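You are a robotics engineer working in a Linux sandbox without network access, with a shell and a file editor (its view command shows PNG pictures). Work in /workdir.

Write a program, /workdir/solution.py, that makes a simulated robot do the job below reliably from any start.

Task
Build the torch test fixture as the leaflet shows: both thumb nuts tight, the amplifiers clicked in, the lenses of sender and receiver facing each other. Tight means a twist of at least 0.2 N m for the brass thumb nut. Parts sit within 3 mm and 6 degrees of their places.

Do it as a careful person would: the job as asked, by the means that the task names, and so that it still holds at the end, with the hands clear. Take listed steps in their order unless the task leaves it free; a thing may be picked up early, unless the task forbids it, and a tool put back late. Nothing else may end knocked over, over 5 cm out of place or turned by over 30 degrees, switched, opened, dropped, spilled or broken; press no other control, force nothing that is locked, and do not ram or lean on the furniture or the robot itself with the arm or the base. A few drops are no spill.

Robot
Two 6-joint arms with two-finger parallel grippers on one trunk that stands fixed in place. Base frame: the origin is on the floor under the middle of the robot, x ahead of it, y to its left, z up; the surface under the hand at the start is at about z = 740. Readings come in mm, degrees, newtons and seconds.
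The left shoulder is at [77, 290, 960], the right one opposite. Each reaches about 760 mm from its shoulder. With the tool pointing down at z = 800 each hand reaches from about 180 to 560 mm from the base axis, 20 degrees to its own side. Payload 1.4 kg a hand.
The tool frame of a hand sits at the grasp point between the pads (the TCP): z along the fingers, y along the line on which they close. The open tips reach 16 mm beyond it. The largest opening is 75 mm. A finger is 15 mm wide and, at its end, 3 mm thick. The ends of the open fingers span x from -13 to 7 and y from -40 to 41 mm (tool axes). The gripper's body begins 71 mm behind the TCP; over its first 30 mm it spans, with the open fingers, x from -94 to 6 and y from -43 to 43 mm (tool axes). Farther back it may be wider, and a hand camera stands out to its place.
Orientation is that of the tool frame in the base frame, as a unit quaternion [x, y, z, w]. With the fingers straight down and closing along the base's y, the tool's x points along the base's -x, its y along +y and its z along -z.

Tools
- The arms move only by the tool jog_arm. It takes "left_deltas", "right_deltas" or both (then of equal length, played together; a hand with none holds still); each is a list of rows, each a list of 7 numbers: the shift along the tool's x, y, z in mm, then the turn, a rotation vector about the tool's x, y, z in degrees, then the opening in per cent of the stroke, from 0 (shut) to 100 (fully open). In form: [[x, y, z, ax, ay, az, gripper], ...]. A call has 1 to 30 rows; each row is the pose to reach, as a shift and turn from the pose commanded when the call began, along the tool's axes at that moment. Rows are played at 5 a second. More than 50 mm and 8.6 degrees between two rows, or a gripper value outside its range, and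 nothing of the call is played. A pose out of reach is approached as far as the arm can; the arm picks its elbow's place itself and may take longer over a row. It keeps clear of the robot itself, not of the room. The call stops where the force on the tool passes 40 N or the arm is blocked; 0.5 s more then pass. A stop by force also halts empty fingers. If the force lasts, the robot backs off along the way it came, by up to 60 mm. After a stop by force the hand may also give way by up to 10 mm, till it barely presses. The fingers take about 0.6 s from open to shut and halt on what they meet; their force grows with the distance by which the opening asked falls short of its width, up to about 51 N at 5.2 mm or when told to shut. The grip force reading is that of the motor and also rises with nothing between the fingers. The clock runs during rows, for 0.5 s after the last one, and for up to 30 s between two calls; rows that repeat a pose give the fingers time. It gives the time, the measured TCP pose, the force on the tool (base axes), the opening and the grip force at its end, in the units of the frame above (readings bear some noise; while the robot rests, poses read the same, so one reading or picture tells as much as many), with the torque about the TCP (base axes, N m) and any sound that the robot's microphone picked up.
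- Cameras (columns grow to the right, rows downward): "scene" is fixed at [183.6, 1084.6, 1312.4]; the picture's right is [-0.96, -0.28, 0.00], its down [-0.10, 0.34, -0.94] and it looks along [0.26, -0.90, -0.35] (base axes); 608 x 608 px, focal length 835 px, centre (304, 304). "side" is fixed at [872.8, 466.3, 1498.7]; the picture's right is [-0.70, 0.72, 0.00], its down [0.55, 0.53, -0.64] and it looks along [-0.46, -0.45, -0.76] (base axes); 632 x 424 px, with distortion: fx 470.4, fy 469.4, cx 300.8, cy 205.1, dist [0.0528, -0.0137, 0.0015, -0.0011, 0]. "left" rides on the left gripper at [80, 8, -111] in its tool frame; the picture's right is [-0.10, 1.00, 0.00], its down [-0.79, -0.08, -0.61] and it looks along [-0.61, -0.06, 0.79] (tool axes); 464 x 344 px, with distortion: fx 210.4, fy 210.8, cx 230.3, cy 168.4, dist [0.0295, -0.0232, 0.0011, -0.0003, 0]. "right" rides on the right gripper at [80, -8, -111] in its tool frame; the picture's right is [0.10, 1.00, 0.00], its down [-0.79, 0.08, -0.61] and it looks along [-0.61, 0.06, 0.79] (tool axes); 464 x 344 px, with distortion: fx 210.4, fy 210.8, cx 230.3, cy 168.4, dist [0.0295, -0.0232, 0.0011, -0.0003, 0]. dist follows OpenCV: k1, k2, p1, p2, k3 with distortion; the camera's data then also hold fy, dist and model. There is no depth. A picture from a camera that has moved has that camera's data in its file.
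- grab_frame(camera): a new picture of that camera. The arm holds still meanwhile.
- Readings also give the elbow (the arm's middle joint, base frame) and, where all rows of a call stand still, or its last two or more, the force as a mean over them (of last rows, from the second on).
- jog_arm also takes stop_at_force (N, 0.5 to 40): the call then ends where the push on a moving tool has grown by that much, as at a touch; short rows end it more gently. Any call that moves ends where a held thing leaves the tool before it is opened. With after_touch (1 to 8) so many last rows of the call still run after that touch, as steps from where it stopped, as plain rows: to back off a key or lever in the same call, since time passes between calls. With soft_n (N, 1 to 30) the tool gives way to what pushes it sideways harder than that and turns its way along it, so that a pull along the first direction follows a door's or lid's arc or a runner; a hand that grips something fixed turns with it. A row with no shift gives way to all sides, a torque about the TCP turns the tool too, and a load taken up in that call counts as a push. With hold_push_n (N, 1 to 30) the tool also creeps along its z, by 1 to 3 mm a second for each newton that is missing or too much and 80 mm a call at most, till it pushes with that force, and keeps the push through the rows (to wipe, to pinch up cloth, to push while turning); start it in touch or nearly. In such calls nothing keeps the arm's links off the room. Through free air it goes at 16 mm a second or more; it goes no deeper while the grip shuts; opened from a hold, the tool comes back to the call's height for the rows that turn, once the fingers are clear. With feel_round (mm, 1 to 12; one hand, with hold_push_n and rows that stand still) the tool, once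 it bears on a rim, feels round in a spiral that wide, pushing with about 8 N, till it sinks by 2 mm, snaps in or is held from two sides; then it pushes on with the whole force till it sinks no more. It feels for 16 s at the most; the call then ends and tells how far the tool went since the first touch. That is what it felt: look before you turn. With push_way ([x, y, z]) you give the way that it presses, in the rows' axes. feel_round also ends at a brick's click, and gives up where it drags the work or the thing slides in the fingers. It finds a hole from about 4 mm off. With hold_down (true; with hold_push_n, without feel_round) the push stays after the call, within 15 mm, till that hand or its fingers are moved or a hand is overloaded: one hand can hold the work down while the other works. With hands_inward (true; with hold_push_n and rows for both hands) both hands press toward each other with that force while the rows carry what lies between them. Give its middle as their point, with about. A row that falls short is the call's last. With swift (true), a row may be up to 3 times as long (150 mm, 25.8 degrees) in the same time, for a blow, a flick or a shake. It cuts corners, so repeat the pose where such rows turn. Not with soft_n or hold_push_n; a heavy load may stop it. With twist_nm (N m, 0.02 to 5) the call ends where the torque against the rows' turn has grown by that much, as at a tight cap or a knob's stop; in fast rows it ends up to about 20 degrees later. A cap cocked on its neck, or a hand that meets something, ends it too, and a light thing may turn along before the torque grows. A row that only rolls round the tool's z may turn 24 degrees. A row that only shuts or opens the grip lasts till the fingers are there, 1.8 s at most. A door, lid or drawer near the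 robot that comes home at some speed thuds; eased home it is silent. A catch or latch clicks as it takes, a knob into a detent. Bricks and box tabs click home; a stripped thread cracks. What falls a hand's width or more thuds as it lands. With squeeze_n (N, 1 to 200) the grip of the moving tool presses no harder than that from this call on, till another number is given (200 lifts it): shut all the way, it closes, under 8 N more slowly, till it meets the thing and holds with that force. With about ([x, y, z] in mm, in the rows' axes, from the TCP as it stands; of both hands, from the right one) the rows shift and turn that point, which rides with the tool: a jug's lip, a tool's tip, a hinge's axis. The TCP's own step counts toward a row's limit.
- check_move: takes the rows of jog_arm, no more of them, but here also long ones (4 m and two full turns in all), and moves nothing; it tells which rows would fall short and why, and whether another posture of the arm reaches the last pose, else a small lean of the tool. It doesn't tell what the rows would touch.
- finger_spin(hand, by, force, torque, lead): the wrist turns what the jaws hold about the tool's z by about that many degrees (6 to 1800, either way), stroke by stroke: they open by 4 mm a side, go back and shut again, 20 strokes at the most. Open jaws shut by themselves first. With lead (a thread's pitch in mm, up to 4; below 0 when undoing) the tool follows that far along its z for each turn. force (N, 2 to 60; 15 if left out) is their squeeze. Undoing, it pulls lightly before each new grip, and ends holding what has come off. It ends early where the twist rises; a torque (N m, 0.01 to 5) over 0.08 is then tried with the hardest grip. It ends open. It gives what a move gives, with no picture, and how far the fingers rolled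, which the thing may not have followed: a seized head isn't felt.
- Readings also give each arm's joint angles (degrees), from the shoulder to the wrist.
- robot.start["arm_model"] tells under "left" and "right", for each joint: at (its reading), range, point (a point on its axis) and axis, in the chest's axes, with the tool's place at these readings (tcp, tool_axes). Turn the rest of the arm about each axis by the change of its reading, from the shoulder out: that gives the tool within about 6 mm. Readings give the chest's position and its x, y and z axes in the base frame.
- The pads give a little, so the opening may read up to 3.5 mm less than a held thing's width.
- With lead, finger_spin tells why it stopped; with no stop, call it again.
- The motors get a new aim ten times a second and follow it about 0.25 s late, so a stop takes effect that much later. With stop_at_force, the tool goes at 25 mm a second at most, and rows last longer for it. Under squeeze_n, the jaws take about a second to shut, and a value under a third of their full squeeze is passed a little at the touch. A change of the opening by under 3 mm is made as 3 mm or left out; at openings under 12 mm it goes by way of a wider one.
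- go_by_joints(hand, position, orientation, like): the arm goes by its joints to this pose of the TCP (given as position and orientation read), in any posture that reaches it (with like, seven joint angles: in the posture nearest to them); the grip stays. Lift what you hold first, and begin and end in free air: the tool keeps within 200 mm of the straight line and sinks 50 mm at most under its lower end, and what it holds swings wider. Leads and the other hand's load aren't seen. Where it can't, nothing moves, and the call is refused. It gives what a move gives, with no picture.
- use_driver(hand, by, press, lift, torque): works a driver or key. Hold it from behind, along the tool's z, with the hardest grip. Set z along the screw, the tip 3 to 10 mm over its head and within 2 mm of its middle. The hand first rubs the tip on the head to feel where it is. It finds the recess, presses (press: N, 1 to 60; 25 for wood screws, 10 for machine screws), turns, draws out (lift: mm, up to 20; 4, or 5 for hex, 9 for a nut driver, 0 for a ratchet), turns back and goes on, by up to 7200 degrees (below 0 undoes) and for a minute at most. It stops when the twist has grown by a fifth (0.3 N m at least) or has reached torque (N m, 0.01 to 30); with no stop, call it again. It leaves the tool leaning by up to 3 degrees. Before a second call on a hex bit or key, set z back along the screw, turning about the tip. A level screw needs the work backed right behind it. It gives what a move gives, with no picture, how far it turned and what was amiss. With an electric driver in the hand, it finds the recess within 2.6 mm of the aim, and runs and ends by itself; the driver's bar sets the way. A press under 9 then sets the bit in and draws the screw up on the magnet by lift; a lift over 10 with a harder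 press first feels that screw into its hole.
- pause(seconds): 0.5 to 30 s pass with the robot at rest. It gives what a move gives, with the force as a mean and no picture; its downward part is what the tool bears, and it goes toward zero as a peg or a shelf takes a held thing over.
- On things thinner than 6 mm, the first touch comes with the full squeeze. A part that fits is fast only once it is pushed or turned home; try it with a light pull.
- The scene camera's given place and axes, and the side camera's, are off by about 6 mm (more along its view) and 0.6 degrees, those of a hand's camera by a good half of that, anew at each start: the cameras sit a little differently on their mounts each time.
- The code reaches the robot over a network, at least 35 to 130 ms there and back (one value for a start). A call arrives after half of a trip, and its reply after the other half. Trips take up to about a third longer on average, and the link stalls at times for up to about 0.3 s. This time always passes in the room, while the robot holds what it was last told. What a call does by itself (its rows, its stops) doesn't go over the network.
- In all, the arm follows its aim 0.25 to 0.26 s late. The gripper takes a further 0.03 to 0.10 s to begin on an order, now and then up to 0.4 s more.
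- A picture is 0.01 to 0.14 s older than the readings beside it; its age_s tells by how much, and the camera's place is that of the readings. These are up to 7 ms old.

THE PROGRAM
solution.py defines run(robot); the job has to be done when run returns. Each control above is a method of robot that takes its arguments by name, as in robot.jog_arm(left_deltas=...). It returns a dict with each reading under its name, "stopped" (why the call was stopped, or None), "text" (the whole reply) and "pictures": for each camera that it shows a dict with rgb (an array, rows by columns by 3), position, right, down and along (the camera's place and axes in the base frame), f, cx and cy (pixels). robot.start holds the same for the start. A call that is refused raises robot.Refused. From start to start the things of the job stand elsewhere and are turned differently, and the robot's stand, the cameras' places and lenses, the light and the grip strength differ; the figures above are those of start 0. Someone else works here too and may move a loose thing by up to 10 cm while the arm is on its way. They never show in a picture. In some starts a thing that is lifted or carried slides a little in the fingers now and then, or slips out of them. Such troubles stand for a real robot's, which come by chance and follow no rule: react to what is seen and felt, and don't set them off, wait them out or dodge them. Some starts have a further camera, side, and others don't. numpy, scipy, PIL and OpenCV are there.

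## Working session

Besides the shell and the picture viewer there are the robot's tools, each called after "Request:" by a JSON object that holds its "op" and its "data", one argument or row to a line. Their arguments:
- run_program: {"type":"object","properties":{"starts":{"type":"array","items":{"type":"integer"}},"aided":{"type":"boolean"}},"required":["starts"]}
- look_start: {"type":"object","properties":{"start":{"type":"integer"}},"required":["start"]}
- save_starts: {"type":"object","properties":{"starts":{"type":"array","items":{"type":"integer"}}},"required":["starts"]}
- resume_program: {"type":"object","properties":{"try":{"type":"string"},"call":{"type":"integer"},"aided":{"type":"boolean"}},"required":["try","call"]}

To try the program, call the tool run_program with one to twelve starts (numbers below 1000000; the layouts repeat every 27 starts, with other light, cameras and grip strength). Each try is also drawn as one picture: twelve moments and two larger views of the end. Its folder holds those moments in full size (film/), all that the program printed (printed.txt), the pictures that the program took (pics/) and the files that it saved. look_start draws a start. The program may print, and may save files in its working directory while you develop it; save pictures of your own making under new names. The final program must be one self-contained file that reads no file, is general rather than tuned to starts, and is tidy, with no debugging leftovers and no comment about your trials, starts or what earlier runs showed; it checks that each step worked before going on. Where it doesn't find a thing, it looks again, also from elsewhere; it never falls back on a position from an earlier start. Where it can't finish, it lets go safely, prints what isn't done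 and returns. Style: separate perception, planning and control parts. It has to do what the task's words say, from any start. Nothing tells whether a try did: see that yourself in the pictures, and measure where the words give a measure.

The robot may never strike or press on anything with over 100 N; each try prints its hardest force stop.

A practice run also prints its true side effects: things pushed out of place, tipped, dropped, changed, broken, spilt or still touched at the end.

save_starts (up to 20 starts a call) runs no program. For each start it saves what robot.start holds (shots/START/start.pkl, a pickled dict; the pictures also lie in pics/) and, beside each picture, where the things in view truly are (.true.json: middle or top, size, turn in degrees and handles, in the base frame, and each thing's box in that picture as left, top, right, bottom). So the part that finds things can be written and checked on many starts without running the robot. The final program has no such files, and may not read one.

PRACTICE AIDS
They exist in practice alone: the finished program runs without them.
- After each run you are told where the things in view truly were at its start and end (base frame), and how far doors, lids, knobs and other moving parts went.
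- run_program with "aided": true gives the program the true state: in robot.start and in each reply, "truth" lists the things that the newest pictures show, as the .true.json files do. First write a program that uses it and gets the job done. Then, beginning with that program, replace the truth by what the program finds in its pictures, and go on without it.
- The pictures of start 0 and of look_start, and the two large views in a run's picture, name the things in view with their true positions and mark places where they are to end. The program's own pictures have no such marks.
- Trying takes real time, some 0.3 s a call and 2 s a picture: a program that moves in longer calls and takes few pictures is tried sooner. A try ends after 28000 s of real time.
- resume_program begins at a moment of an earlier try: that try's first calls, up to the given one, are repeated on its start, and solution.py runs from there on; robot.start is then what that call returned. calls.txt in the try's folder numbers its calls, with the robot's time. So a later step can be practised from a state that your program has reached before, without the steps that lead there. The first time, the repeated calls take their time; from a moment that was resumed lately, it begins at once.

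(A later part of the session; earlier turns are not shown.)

```bash
cd /workdir && wc -l src/*.py && cat src/e_find.py
```

```text
    11 src/0_head.py
   243 src/a_geometry.py
   170 src/b_things.py
   217 src/c_arm.py
   294 src/d_vision.py
   263 src/e_find.py
   233 src/f_eyes.py
   327 src/g_plan.py
   208 src/h_control.py
   161 src/i_workplace.py
   285 src/j_skills.py
   115 src/k_job.py
  2527 total
# ----------------------------------------------------------------------------
# Perception: finding the parts and the leaflet
# ----------------------------------------------------------------------------
TINTS = dict(red=(7, 9, 0.42), orange=(21, 11, 0.38), brass=(42, 12, 0.33), yellow=(58, 14, 0.2),
             green=(114, 32, 0.14), blue=(222, 18, 0.22))  # hue, its spread, least saturation
PALLORS = dict(glass=(45, 0.06), steel=(91, 0.06), white=(121, 0.25))  # window in pixels, least brightness over the mat
FLOORS = [MATERIAL[name] for name in ("table", "mat", "base", "cradle", "room", "paper")]
CLEAR_LEAD, SURE_BELIEF, FAIR_BELIEF, LEAST_BELIEF = 10.0, 1.02, 0.82, 0.62
BENCH_AREA = np.array([(-250.0, -420.0), (230.0, 410.0)])


def ramp(values, zero, one):
    return np.clip((values - zero) / (one - zero), -1, 1)


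def backdrop_of(view, scene):
    """The material that the known things put at each pixel, and their distance from the camera."""
    pixels = np.mgrid[0:view.height:2, 0:view.width:2][::-1] + 0.5
    distance, index = scene.cast(view.eye, view.rays(pixels.reshape(2, -1).T))
    return [np.kron(values.reshape(pixels.shape[1:]), np.ones((2, 2), values.dtype))[:view.height, :view.width]
            for values in (np.where(index < 0, MATERIAL["room"], scene.material[index]), np.float32(distance.clip(0, 9e3)))]


def excess(values, mask, window, unit_size):
    """By how much values exceed their median nearby, within a mask."""
    if not mask.any():
        return values * 0
    level = (values - np.median(values[mask])) / unit_size + 128
    return (level - cv2.medianBlur(np.where(mask, np.clip(level, 0, 255), 128).astype(np.uint8), window)) * unit_size


def likeness(view, backdrop, material):
    """How much each pixel looks like a material, from -1 to 1; 0 where the view cannot tell."""
    image = view.image(0.78) + 1
    hue, saturation, value = cv2.split(cv2.cvtColor(image, cv2.COLOR_RGB2HSV))
    if material in TINTS:
        middle, spread, least = TINTS[material]
        like = np.minimum(ramp(np.abs((hue - middle + 180) % 360 - 180), spread, 0.6 * spread),
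                          ramp(saturation, least, 1.25 * least))
    elif material == "plate":
        like = ramp(value, 90, 75)
    else:
        mat, table = (cv2.erode(np.uint8(backdrop == MATERIAL[name]) * view.free, np.ones((3, 3))) > 0
                      for name in ("mat", "table"))
        blueness = cv2.GaussianBlur(np.log(image[..., 2] / image[..., 0]), (0, 0), 1.0)
        window, least = PALLORS[material]
        like = (mat * ramp(excess(np.log(value), mat, window, 0.005), least, least + 0.08)
                + table * ramp(excess(blueness, table, 121, 0.002), 0.022, 0.045)) * (saturation < 0.25) * (value > 90)
        like = np.maximum(like, -0.3) if material == "steel" else like
    alike = [MATERIAL[material]] + [MATERIAL["cloth"]] * (material in ("red", "blue"))
    mute = np.isin(backdrop, alike) | (like < 0) & ~np.isin(backdrop, FLOORS) | (view.free == 0)
    return np.where(mute, 0, like).astype(np.float32)


def sharpest(views, point, count):
    """The views that show a point largest."""
    showing = [view for view in views if view.shows(view.project(point), 6) and view.depth(point) > 40]
    return sorted(showing, key=lambda view: np.linalg.norm(point - view.eye) / view.focal[0])[:count]


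def ground_near(scene, centre, reach):
    """A function that gives the height of the known things under points within reach of a centre."""
    firm = scene[~np.isin(scene.material, [MATERIAL[name] for name in ("room", "paper", "cloth")])]
    steps = np.arange(-reach, reach + 2, 2.0)
    rays = unit(np.stack(np.meshgrid(steps, steps, [-1e5], indexing="ij"), -1).reshape(-1, 3))
    heights = TABLE_TOP + np.maximum(1e5 + firm.cast(np.r_[centre[:2], TABLE_TOP + 1e5], rays)[0] * rays[:, 2], 0)

    def height(points):
        cells = np.clip(np.round((points[..., :2] - centre[:2] + reach) / 2), 0, len(steps) - 1).astype(int)
        return heights[cells[..., 0] * len(steps) + cells[..., 1]]
    return height


def dropped(kind, poses, height):
    """The poses raised or lowered until the part touches what is under it."""
    points = apply(poses, kind.shape.skin(5) * 0.97)
    rise = np.max(height(points) - points[..., 2], -1) + 0.03 * np.max(poses[:, None, 2, 3] - points[..., 2], -1)
    return shifted(poses, np.outer(rise, EZ))


def label_contrast(views, place):
    """How much better an amplifier's two lines of print match the hands' views as it stands than upside down."""
    grid = np.mgrid[7:8, -18:18.1:1, -10:10.1:1][:, 0].transpose(1, 2, 0)
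    ink = sum((np.abs(grid[..., 1]) < half) & (np.abs(grid[..., 2] - z) < 2.3) for half, z in ((15.5, 6), (9, -1.8)))
    pattern = ink - ink[:, ::-1] - (ink - ink[:, ::-1]).mean(0)
    total = 0.0
    for view in views:
        facing = unit(apply(inverse(place), view.eye))[0]
        pixels = view.project(apply(place, grid * (np.sign(facing), 1, 1)))
        if view.camera in HANDS and abs(facing) > 0.35 and view.shows(pixels).all():
            brightness = np.log(view.sample(pixels, view.light).mean(2) + 1e-3) / 2.2
            total -= np.clip(np.sum(pattern * brightness) / np.sum(pattern ** 2), -0.1, 0.1)
    return total


def righted(kind, place):
    """The level pose nearest to a given one."""
    axis, steepest = place[:3, 2], place[:3, np.argmax(np.abs(place[2, :3]))]
    lying = kind.is_round and abs(axis[2]) < 0.7
    righting = swing(axis, axis * (1, 1, 0)) if lying else swing(steepest * np.sign(steepest[2]), EZ)
    return pose(place[:3, 3], righting @ place[:3, :3])


def levelled(kind, place, scene):
    """The pose near a given one in which a part rests level on flat ground; None if there is none."""
    level = righted(kind, place)
    ground = ground_near(scene, place[:3, 3], kind.radius + 4)(apply(level, np.r_[[np.zeros(3)], 0.85 * kind.skin]))
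    rise, lean = ground.max() - kind.shape.at(level).lowest(), np.linalg.norm(twist_between(place, level))
    return shifted(level, rise * EZ) if ground[0] > ground.max() - 0.5 and abs(rise) < 8 and lean < 12 else None


def resting_fit(kind, views, place, others, seated=False):
    """A fit near a pose: level on the ground or in a seat, unless the views clearly show the part leaning."""
    free = align(views, kind.shape, place, doubt_of(2, 5), others, (4, 2.5, 1.5))
    level = righted(kind, place) if seated else levelled(kind, place, others)
    if level is None:
        return free
    doubt = doubt_of((1, 1, 2.5) if seated else (2, 2, 0.1), (0.1, 0.1, 5))
    flat = align(views, kind.shape, level, doubt, others, (4, 2.5, 1.5))
    return flat if flat.merit > free.merit - 0.12 * free.seen - 3 else free


def best_look_alike(kind, views, place, others, favour=0.0, seated=False):
    """The best fit among a favoured pose and those that are easily mistaken for it, and its lead over the next."""
    rivals = place @ kind.look_alikes
    if len(rivals) > 3:
        rivals = sorted(rivals, key=lambda p: -align(views, kind.shape, p, doubt_of(0.5, 1), others, [1.5]).merit)[:3]
    fits = [resting_fit(kind, views, p, others, seated) for p in [place, *rivals]]
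    has_label = kind is AMPLIFIER and not seated
    merits = [fit.merit + (200 * label_contrast(views, fit.pose) if has_label else 0) for fit in fits]
    merits[0] += favour
    return fits[np.argmax(merits)], np.diff(np.sort(merits + [-np.inf]))[-1]


@dataclass
class Sighting:
    """A fit, the views it rests on, how convincing it is, and its lead over poses that look alike."""
    fit: Fit
    views: list
    belief: float
    lead: float


class Finder:
    """Searches views for a kind of part among the things that are known."""

    def __init__(self, views, scene, kind):
        self.views, self.scene, self.kind = views, scene, kind
        self.materials = [kind.colour] + ["steel"] * (kind is GAUGE)
        self.leaflet, self.maps, self.ranges = scene[scene.material == MATERIAL["paper"]], {}, {}
        for view in views:
            backdrop, self.ranges[view] = backdrop_of(view, scene)
            self.maps.update({(view, name): likeness(view, backdrop, name) for name in self.materials})

    def sees(self, view, points, pixels):
        """Whether points are in a view and not behind a known thing."""
        unhidden = np.linalg.norm(points - view.eye, axis=-1) < view.sample(pixels, self.ranges[view]) + 15
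        return view.shows(pixels) & (view.depth(points) > 40) & unhidden

    def support(self, views, material, points):
        """How well the views agree that there is a material at each point."""
        votes = np.array([view.sample(pixels, self.maps[view, material]) * self.sees(view, points, pixels)
                          for view, pixels in ((view, view.project(points)) for view in views)])
        return votes.sum(0) / (np.abs(votes).sum(0) + 0.7)

    def proposals(self, area, count):
        """The likeliest places in an area, from patches of the part's colour that stand out from their surroundings."""
        levels = [749.0, 757.0, 768.0, 782.0, 800.0] + [830.0] * (self.kind is GAUGE)
        grid = np.stack(np.meshgrid(np.arange(*area[:, 0], 4.0), np.arange(*area[:, 1], 4.0), levels, indexing="ij"), -1)
        support = np.where(self.leaflet.distance(grid) < 4, -1, self.support(self.views, self.kind.colour, grid))
        size = np.median(self.kind.shape.half[self.kind.shape.material == MATERIAL[self.kind.colour]][0]) / 4
        merit = cv2.GaussianBlur(support, (0, 0), 0.45 * size)
        merit -= 0.6 * cv2.morphologyEx(merit + 1, cv2.MORPH_OPEN, np.ones((int(4 * size) + 7,) * 2))
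        points = []
        while len(points) < count and merit.max() > -0.25:
            points.append(grid[np.unravel_index(np.argmax(merit), merit.shape)])
            merit[np.linalg.norm((grid - points[-1])[..., :2], axis=-1) < 0.6 * self.kind.radius + 8] = -np.inf
        return points

    def colour_score(self, views, poses):
        """How well each pose puts the part's surface on its colour, and the air round it off that colour."""
        scores = []
        for material in self.materials:
            solids = self.kind.shape[self.kind.shape.material == MATERIAL[material]]
            inside, outside = (self.support(views, material, apply(poses, solids.grown(by).skin())) for by in (-1.5, 5))
            scores.append(inside.mean(1) - 0.3 * np.maximum(outside, 0).mean(1))
        return np.average(scores, 0, [1, 0.5][:len(scores)])

    def belief(self, views, fit):
        """How convincing a fit is by its colours and edges; 1 is good, and the pale parts are allowed for."""
        return self.colour_score(views, fit.pose[None])[0] + fit.share + 0.25 * (self.kind in (POST, GAUGE))

    def rough_poses(self, views, point):
        """For each way that the part can rest, the pose near a point that best matches the colours."""
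        kind, random = self.kind, np.random.default_rng(0)
        height = ground_near(self.scene, point, 1.6 * kind.radius + 16)
        found = []
        leaning = [about(1, 55)] * (kind in (GAUGE, POST, HOLDER) and bool(self.leaflet.distance(point) < 35))
        for rest in kind.rests[:1] if len(kind.look_alikes) > 3 else kind.rests + leaning:
            best = np.zeros((1, 5))
            for count, scatter in ((420, (*[2 + 0.2 * kind.radius] * 2, 9, 9, 200)), (200, (2.5, 2.5, 6, 6, 10)),
                                   (200, (1.3, 1.3, 4, 4, 5))):
                draws = best[np.arange(count) % len(best)] + scatter * random.normal(size=(count, 5))
                draws[::2, 2:4] = 0
                rotations = turn(draws[:, 2:] * (1, 1, 0)) @ about(2, draws[:, 4]) @ rest
                poses = dropped(kind, pose(point + draws[:, :3] * (1, 1, 0) - rotations @ kind.patch, rotations), height)
                scores = self.colour_score(views, poses) - 0.00017 * kind.radius * np.linalg.norm(draws[:, 2:4], axis=1)
                best = draws[np.argsort(-scores)[:10]]
            found.append((scores.max(), poses[np.argmax(scores)]))
        top = max(score for score, _ in found)
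        return [place for score, place in found if score > max(top - 0.25, 0)]

    def examine(self, point):
        """The best sighting of the part near a point; None if there is nothing like it."""
        views = sharpest([view for view in self.views if self.sees(view, point, view.project(point))], point, 6)
        fits = [align(views, self.kind.shape, place, doubt_of(3, 120 / self.kind.radius), self.scene, (6, 4, 2.5, 1.5))
                for place in (self.rough_poses(views, point) if views else [])]
        return self.examine_pose(views, max(fits, key=lambda fit: fit.merit).pose) if fits else None

    def examine_pose(self, views, place):
        fit, lead = best_look_alike(self.kind, views, place, self.scene)
        return Sighting(fit, views, self.belief(views, fit), lead)

    def search(self, area):
        """Sightings of the part in an area, the most convincing first."""
        sightings = []
        if self.kind is PLATE:
            sightings.append(self.examine_pose(sharpest(self.views, PLATE_ON_CRADLES[:3, 3], 6), PLATE_ON_CRADLES))
        for point in [] if sightings and sightings[0].fit.share > 0.5 else self.proposals(area, 5):
            sightings += filter(None, [self.examine(point)])
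            if sightings and sightings[-1].belief > 1.3:
                break
        return sorted(sightings, key=lambda sighting: -sighting.belief)


def leaflet_pose(x, yaw):
    return pose((x, 0, TABLE_TOP), about(2, yaw) @ about(1, LEAFLET_LEAN))


def find_leaflet(views):
    """The leaflet behind the mat, as the leaning plane on which the views show the same print."""
    def agreement(place, step):
        across = np.arange(-400, 401, step)
        grid = apply(place, np.stack(np.meshgrid([0], across, np.arange(15, 200, step)), -1).reshape(-1, 3))
        details = []
        for view, grey in zip(views, greys):
            pixels = view.project(grid).reshape(len(across), -1, 2)
            facing = unit(view.eye - grid) @ place[:3, 0] < -0.3
            shown = np.uint8(view.shows(pixels) & (facing & (view.depth(grid) > 60)).reshape(len(across), -1))
            patch = view.sample(pixels, grey)
            detail = np.clip(cv2.GaussianBlur(patch, (0, 0), 0.8) - cv2.GaussianBlur(patch, (0, 0), 2.5), -0.08, 0.08)
            details.append(detail * cv2.erode(shown, np.ones((5, 5))))
        columns = np.sum(np.sum(details, 0) ** 2 - np.sum(np.square(details), 0), 1) * step ** 2
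        return across, columns

    greys = [np.log(view.image(1.3).mean(2) + 5) for view in views]
    best = np.array([180.0, 0.0])
    for step, xs, yaws in ((8.0, range(-80, 81, 8), range(-20, 21, 4)), (4.0, range(-9, 10, 3), range(-3, 4))):
        best = max(best + list(itertools.product(xs, yaws)), key=lambda c: agreement(leaflet_pose(*c), step)[1].sum())
    across, columns = agreement(leaflet_pose(*best), 4.0)
    printed = np.convolve(np.minimum(columns, 0.3 * np.percentile(columns, 85)), np.ones(int(LEAFLET_WIDTH / 4) - 10), "same")
    middle = np.mean(across[printed > 0.97 * printed.max()])
    return box(78, middle, 160, LEAFLET_WIDTH + 20, 0, LEAFLET_HEIGHT, "paper").at(leaflet_pose(*best))
```

```bash
cd /workdir && cat src/f_eyes.py && cat src/i_workplace.py
```

```text
# ----------------------------------------------------------------------------
# Perception: the bench, the cameras and the parts in their pictures
# ----------------------------------------------------------------------------
@dataclass(eq=False)
class Part:
    """One part: where it was last seen and how surely, the views that show it there, and its seat once it is in."""
    kind: Kind
    pose: np.ndarray = None
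    views: list = field(default_factory=list)
    belief: float = 0.0
    lead: float = 0.0
    lost: bool = True
    seat: Seat = None
    fastened: bool = False

    @property
    def position(self):
        return self.pose[:3, 3]

    def accept(self, sighting):
        self.pose, self.views, self.lost = sighting.fit.pose, sighting.views, False
        self.belief, self.lead = sighting.belief, sighting.lead

    def lose(self):
        self.views, self.lead, self.lost, self.seat, self.fastened = [], 0.0, True, None, False


class Bench:
    """All that is known to stand on the table. The base lies loose on the mat, so it has a pose of its own."""

    def __init__(self):
        self.base, self.obstacles = pose(), []
        self.parts = [Part(kind) for kind, count in STOCK.items() for _ in range(count)]

    def landmarks(self):
        return MAT + BASE.at(self.base)

    def surroundings(self, *without):
        return union([TABLE, WALL, CLOTHS, CRADLES, STUDS.at(self.base)] + self.obstacles
                     + [part.kind.shape.at(part.pose) for part in self.parts if not part.lost and part not in without])

    def shape(self, *without):
        return self.landmarks() + self.surroundings(*without)

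    def loose(self):
        return [part for part in self.parts if not part.lost and not part.seat]

    def occupant(self, seat):
        return next((part for part in self.parts if seat and part.seat is seat), None)

    def goal(self, seat):
        """Where a seat is now, given how its host has come to sit."""
        goal, host = self.base @ seat.pose, self.occupant(seat.host)
        return shifted(goal, (host.position - apply(self.base, seat.host.centre)) * (1, 1, 0)) if host else goal

    def move_base(self, base):
        for part in self.parts:
            if part.seat:
                part.pose = base @ inverse(self.base) @ part.pose
        self.base = base


class Eyes:
    """Takes pictures, finds from the fixture in them where each camera stands, and fits the parts to them."""

    def __init__(self, robot, bench, arms):
        self.robot, self.bench, self.arms = robot, bench, {arm.hand: arm for arm in arms}
        self.room_cameras = sorted(set(robot.start["pictures"]) - set(HANDS))
        self.balances, self.fixed = {}, {}

    def find_fixture(self, camera):
        """The fixture's pose in the base frame, by a new picture of a camera; None if that does not show it."""
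        view, fits = View(self.robot.grab_frame(camera=camera)["pictures"][camera]), []
        doubt = doubt_of((22, 22, 8), 2.5 if camera in HANDS else (0.5, 0.5, 0.7))
        for x, y in itertools.product(range(360, 670, 50), range(-140, 170, 50)):
            view.pose = shifted(view.given, (-x, -y, 0))
            fits.append(locate_camera(view, MAT + BASE, TABLE, doubt))
        best = max(fits, key=lambda fit: fit.share * (fit.expected > 80))
        return pose(apply(view.given @ inverse(best.pose), EZ * BASE_TOP) * (1, 1, 0)) if best.share > 0.3 else None

    def hide_arms(self, view):
        for arm in self.arms.values():
            centres = apply(arm.tool, gripper_balls(arm.hand, arm.opening))
            for piece in range(3 if view.camera == arm.hand else 4):
                view.free[silhouette(view, centres[PIECES == piece], RADII[PIECES == piece], 1.2) > 100] = 0
            if view.camera != arm.hand:
                joints = apply(arm.calibration.stand, chain(arm.q)[0])
                for k in range(4):
                    view.free[silhouette(view, joints[k:k + 2], np.array([48.0, 48.0]), 0) > 100] = 0

    def grab(self, camera):
        """A new picture, placed where its camera is believed to stand."""
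        arm = self.arms.get(camera)
        if arm:
            arm.settle()
        view = View(self.robot.grab_frame(camera=camera)["pictures"][camera], self.balances.get(camera, np.ones(3)))
        view.camera = camera
        if arm:
            view.posture = arm.q, arm.heading
            view.pose = arm.calibration.camera(*view.posture)
        else:
            view.pose, view.doubt = self.fixed[camera]
        self.hide_arms(view)
        return view

    def locate(self, view, calibration=None, doubt=None):
        """Corrects a view's pose by the landmarks in it, and returns their fit."""
        if calibration:
            view.pose = calibration.camera(*view.posture)
            view.doubt = calibration.doubt(*view.posture) + (0 if doubt is None else doubt)
        landmarks, others = self.bench.landmarks(), self.bench.surroundings()
        fit = locate_camera(view, landmarks, others, view.doubt)
        if calibration and fit.share < 0.7 and fit.expected > 40:
            wider = locate_camera(view, landmarks, others, view.doubt + doubt_of(3, 0.8))
            if wider.seen > 1.1 * fit.seen + 5:
                fit, view.doubt = wider, view.doubt + doubt_of(3, 0.8)
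        view.located = fit.share > 0.35 and fit.seen > 25
        if view.located:
            view.pose, view.doubt = fit.pose, np.linalg.inv(np.linalg.inv(view.doubt) + fit.information)
        return fit

    def look(self, camera):
        view = self.grab(camera)
        if camera in self.arms:
            calibration = self.arms[camera].calibration
            fit = self.locate(view, calibration)
            if view.located:
                calibration.learn(*view.posture, fit)
        return view

    def look_round(self, arm):
        """Views from a hand and from the cameras of the room, with the base's place brought up to date."""
        views = [self.look(camera) for camera in self.fixed]
        self.track_base(views)
        return [self.look(arm.hand)] + views

    def balance(self, views):
        """Evens out a camera's colour cast by the grey of the mat."""
        gains = [mat_balance(view, self.bench.shape()) for view in views]
        gains = [gain for gain in gains if gain is not None]
        self.balances[views[0].camera] = np.median(gains, 0) if gains else np.ones(3)
        for view in views:
            view.set_balance(self.balances[views[0].camera])

    def calibrate_room_cameras(self, fixture):
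        for camera in self.room_cameras:
            self.fixed[camera] = inverse(fixture) @ View(self.robot.start["pictures"][camera]).given, doubt_of(12, 0.7)
        views = [self.grab(camera) for camera in self.fixed]
        for view in views:
            self.locate(view)
            self.fixed[view.camera] = view.pose, view.doubt
            self.balance([view])
            if not view.located:
                del self.fixed[view.camera]
        return [view for view in views if view.located]

    def calibrate(self, arm, views):
        """Learns an arm's errors from its first views; as one view may mislead, the clearest each get to go first."""
        def learn(order, guide=None):
            calibration, merit = copy.deepcopy(arm.calibration), 0.0
            for view in order:
                fit = self.locate(view, guide or calibration, doubt_of(1.5, 0.3))
                if view.located:
                    calibration.learn(*view.posture, fit)
                    merit += fit.merit
            return merit, calibration

        views = sorted(views, key=lambda view: -self.locate(view, arm.calibration).merit)
        guide = max((learn(views[k:] + views[:k]) for k in range(3)), key=lambda result: result[0])[1]
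        calibration = learn(views, guide)[1]
        mount = find_mount(views, calibration.first_mount, arm.opening)
        if mount is None or sum(view.located for view in views) < 0.6 * len(views):
            return False
        arm.calibration, calibration.camera_in_tool = calibration, mount
        self.balance(views)
        return True

    def take_stock(self, views):
        """Looks for all parts, the plainest first, so that these are not taken for the paler ones."""
        for part in self.bench.parts:
            sightings = Finder(views, self.bench.shape(), part.kind).search(BENCH_AREA)
            if sightings and sightings[0].belief > LEAST_BELIEF:
                part.accept(sightings[0])

    def track_base(self, views):
        """Follows the base where the cameras of the room show that it has slid."""
        views = [view.taken_as_exact() for view in views]
        bench, others = self.bench, MAT + self.bench.surroundings()
        if not views:
            return
        fit = align(views, BASE, bench.base, doubt_of((3, 3, 0.01), (0.01, 0.01, 1.5)), others, (3, 2, 1.2))
        if fit.share < 0.3 and fit.expected > 80:
            doubt = doubt_of((40, 40, 0.01), (0.01, 0.01, 6))
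            fit = max([fit] + [align(views, BASE, bench.base, doubt, others, (4, 2, 1.2), start)
                               for start in search(views[0], BASE, bench.base, doubt, others, 60)], key=lambda f: f.merit)
        slide = twist_between(bench.base, fit.pose)
        if fit.share > 0.3 and slide @ fit.information @ slide > 25 and np.abs(slide * (1, 1, 0, 0, 0, 2.4)).max() > 0.8:
            bench.move_base(fit.pose)

    def sight(self, part, views):
        """A sighting of a part in new views, near where it was; its earlier views count too if it has not moved."""
        kind, others = part.kind, self.bench.shape(part)
        views = sharpest(views, part.position, len(views))
        if not views:
            return None
        finder = Finder(views, others, kind)
        fit = resting_fit(kind, views, part.pose, others, bool(part.seat))
        belief = finder.belief(views, fit)
        other = finder.examine(apply(part.pose, kind.patch)) if belief < SURE_BELIEF else None
        if other and other.belief > belief + 0.2:
            return other
        if np.linalg.norm(fit.pose[:3, 3] - part.position) < 3:
            views = views + sharpest(part.views, part.position, 4)
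        favour = min(part.lead, CLEAR_LEAD / 2 if part.views else CLEAR_LEAD + 1)
        fit, lead = best_look_alike(kind, views, fit.pose, others, favour, bool(part.seat))
        return Sighting(fit, views, max(belief, finder.belief(finder.views, fit)), lead)

    def sight_held(self, arm, views):
        """How the held part sits in the hand, by the hand's view (the first) and others; None if they do not show it."""
        part, others = arm.held, self.bench.shape(arm.held)
        tool = views[0].pose @ inverse(arm.calibration.camera_in_tool)
        views = [views[0].taken_as_exact()] + views[1:]
        grip, axes = tool @ pose(PAD_CENTRE), tool[:3, :3]
        shape = part.kind.shape.at(inverse(pose(PAD_CENTRE)) @ arm.in_hand)
        fit = align(views, shape, grip, doubt_of((1.5, 0.5, 1.5), (0.7, 2.5, 0.7), axes), others, creases=True)
        slid = doubt_of((4, 0.6, 4), (1, 12, 1), axes)
        starts = search(views[0], shape, grip, slid, others, 25)
        other = max((align(views, shape, grip, slid, others, (4, 2.5, 1.5), start, creases=True) for start in starts),
                    key=lambda f: f.merit)
        fit = other if other.merit > fit.merit + 8 + 0.25 * abs(fit.merit) else fit
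        if fit.share < (0.08 if part.kind is POST else 0.2):
            return None
        return inverse(tool) @ fit.pose @ inverse(pose(PAD_CENTRE)) @ arm.in_hand
# ----------------------------------------------------------------------------
# Control: getting about over the bench and looking for things
# ----------------------------------------------------------------------------
PARKED, OVERLOOK = np.array([15.0, -35, 100, 80, 0, 0]), np.array([-35.0, 5, 95, 75, 0, -10])
SURVEY = ((-40, 60), (-190, 60), (-190, 200), (-120, 330), (40, 330), (110, 200), (110, 60), (-60, 200))
UNSEEN = box(0, 0, 700, 1100, TABLE_TOP, TALLEST_LOOSE, "room")
LEAFLET_ZONE = box(270, 0, 300, 600, TABLE_TOP, 1000, "room")


class Workplace:
    """The bench, the arms and the eyes together. One arm works at a time, while the other is folded away."""

    def __init__(self, robot):
        self.bench, self.arms = Bench(), [Arm(robot, hand) for hand in HANDS]
        self.arms[0].partner, self.arms[1].partner = self.arms[::-1]
        self.eyes, self.keep_out = Eyes(robot, self.bench, self.arms), [UNSEEN, LEAFLET_ZONE]

    def scene(self, arm):
        """All that an arm has to keep clear of."""
        folded = apply(arm.partner.calibration.stand, tool_at(self.parked(arm.partner))[:3, 3])
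        return union([self.bench.shape(arm.held), cylinder(*folded[:2], 220, folded[2] - 30, 1400, "room")] + self.keep_out)

    @staticmethod
    def parked(arm):
        return PARKED * (HANDS[arm.hand], 1, 1, 1, 1, 1)

    def is_parked(self, arm):
        return np.abs(arm.q - self.parked(arm)).max() < 8

    def park(self, arm):
        if not self.is_parked(arm):
            self.travel(arm, self.parked(arm))

    def travel(self, arm, posture, opening=None):
        self.park(arm.partner)
        corners = plan_way(arm, posture, self.scene(arm), opening)
        if corners is None:
            raise Trouble("there is no clear way")
        arm.glide(corners, 26 if arm.held else 34, opening)

    def withdraw(self, arm):
        """Lifts a hand clear of what is round it."""
        arm.glide([plan_hover(arm, arm.tool, self.scene(arm))], 10)

    def back_off(self):
        """Gets the hands clear after a move that was cut short."""
        for arm in self.arms:
            if not self.is_parked(arm):
                if arm.aim is None:
                    arm.take_aim(20)
                self.withdraw(arm)

    def face(self, point, distance, earlier=(), arms=None):
        """Brings a hand's camera to a new view of a point, and returns that arm; None if no view can be had."""
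        unseen = [UNSEEN] * any(part.lost and part.kind.radius > 30 for part in self.bench.parts)
        sights, plans = [unit(point - view.eye) for view in earlier if view.camera in HANDS], []
        for arm in arms or self.arms:
            cost, posture = plan_view(arm, point, distance, self.bench.shape(*self.bench.parts),
                                      union([self.scene(arm)] + unseen), sights)
            plans.append((cost + 0.7 * self.is_parked(arm), arm, posture))
        _, arm, posture = min(plans, key=lambda plan: plan[0])
        if posture is None:
            return None
        try:
            self.travel(arm, posture, FULL_OPENING)
        except Trouble:
            self.back_off()
            return None
        return arm

    def views_of(self, point, distance, count):
        """Views of a point from several sides, and those from the cameras of the room."""
        views = []
        for _ in range(count):
            arm = self.face(point, distance, views)
            views += [self.eyes.look(arm.hand)] if arm else []
        return views + [self.eyes.look(camera) for camera in self.eyes.fixed]

    def survey(self, arm, take, earlier=()):
        """Views of an arm's half of the bench."""
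        views = []
        for x, y in SURVEY:
            point = np.array([x, y * HANDS[arm.hand], MAT_TOP + 15])
            if self.face(point, 255, views[-2:] + sharpest(earlier, point, 2), [arm]):
                views.append(take(arm.hand))
        return views

    def find_fixture(self):
        """The fixture's pose in the base frame, as the cameras of the room show it, or else those of the hands."""
        for camera in self.eyes.room_cameras + list(HANDS):
            arm = self.eyes.arms.get(camera)
            if arm:
                arm.glide([OVERLOOK * (HANDS[camera], 1, 1, 1, 1, 1)])
            fixture = self.eyes.find_fixture(camera)
            if arm:
                arm.glide([self.parked(arm)])
            if fixture is not None:
                return fixture
        raise Trouble("the fixture's base is not in sight")

    def set_up(self):
        """Finds the fixture, learns the errors of arms and cameras, and takes stock of all on the bench."""
        for arm in self.arms:
            arm.glide([self.parked(arm)], 40, FULL_OPENING)
        fixture = self.find_fixture()
        for arm in self.arms:
            arm.calibration.first_stand = inverse(fixture) @ pose(foot(arm.hand))
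        self.bench.obstacles.append(ROBOT_STAND.at(inverse(fixture)))
        views = self.eyes.calibrate_room_cameras(fixture)
        for arm in self.arms:
            own = self.survey(arm, self.eyes.grab)
            if not self.eyes.calibrate(arm, own):
                own += self.survey(arm, self.eyes.grab, own)
                if not self.eyes.calibrate(arm, own):
                    raise Trouble(f"the {arm.hand} hand's camera does not make out the fixture")
            views += own
        self.bench.obstacles.append(find_leaflet(views))
        self.keep_out = []
        self.eyes.take_stock(views)
        for part in self.bench.parts:
            if part.lost or part.belief < SURE_BELIEF and not self.confirm(part):
                self.find(part, views)

    def study(self, part, count):
        """Takes close views of a part from new sides, until it is sure how it lies; False if it is not there."""
        views, sighting = [], None
        for _ in range(count):
            arm = self.face(part.position, 150, views + sharpest(part.views, part.position, 1))
            views += [self.eyes.look(arm.hand)] if arm else []
            sighting = self.eyes.sight(part, views)
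            if sighting and sighting.belief > SURE_BELIEF and sighting.lead > CLEAR_LEAD:
                break
        if sighting and sighting.belief > LEAST_BELIEF:
            part.accept(sighting)
        return bool(sighting) and sighting.belief > LEAST_BELIEF

    def confirm(self, part):
        """Whether a closer look bears out a doubtful sighting."""
        if not self.study(part, 3) or part.belief < FAIR_BELIEF:
            part.lose()
        return not part.lost

    def find(self, part, views=()):
        """Looks for a lost part round where it was last, then all over the bench; False if it is nowhere."""
        def among(views, area):
            for sighting in Finder(views, self.bench.shape(), part.kind).search(area)[:3]:
                if sighting.belief > LEAST_BELIEF - 0.1:
                    part.accept(sighting)
                    if self.confirm(part):
                        return True
            return False

        if views and among(views, BENCH_AREA):
            return True
        if part.pose is not None and not views:
            middle = np.r_[part.position[:2], MAT_TOP]
            if among(self.views_of(middle, 260, 3), middle[:2] + np.array([[-135], [135]])):
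                return True
        views = [view for arm in self.arms for view in self.survey(arm, self.eyes.look, views)]
        self.park(self.arms[1])
        return among(views + [self.eyes.look(camera) for camera in self.eyes.fixed], BENCH_AREA + [[-30], [30]])
```

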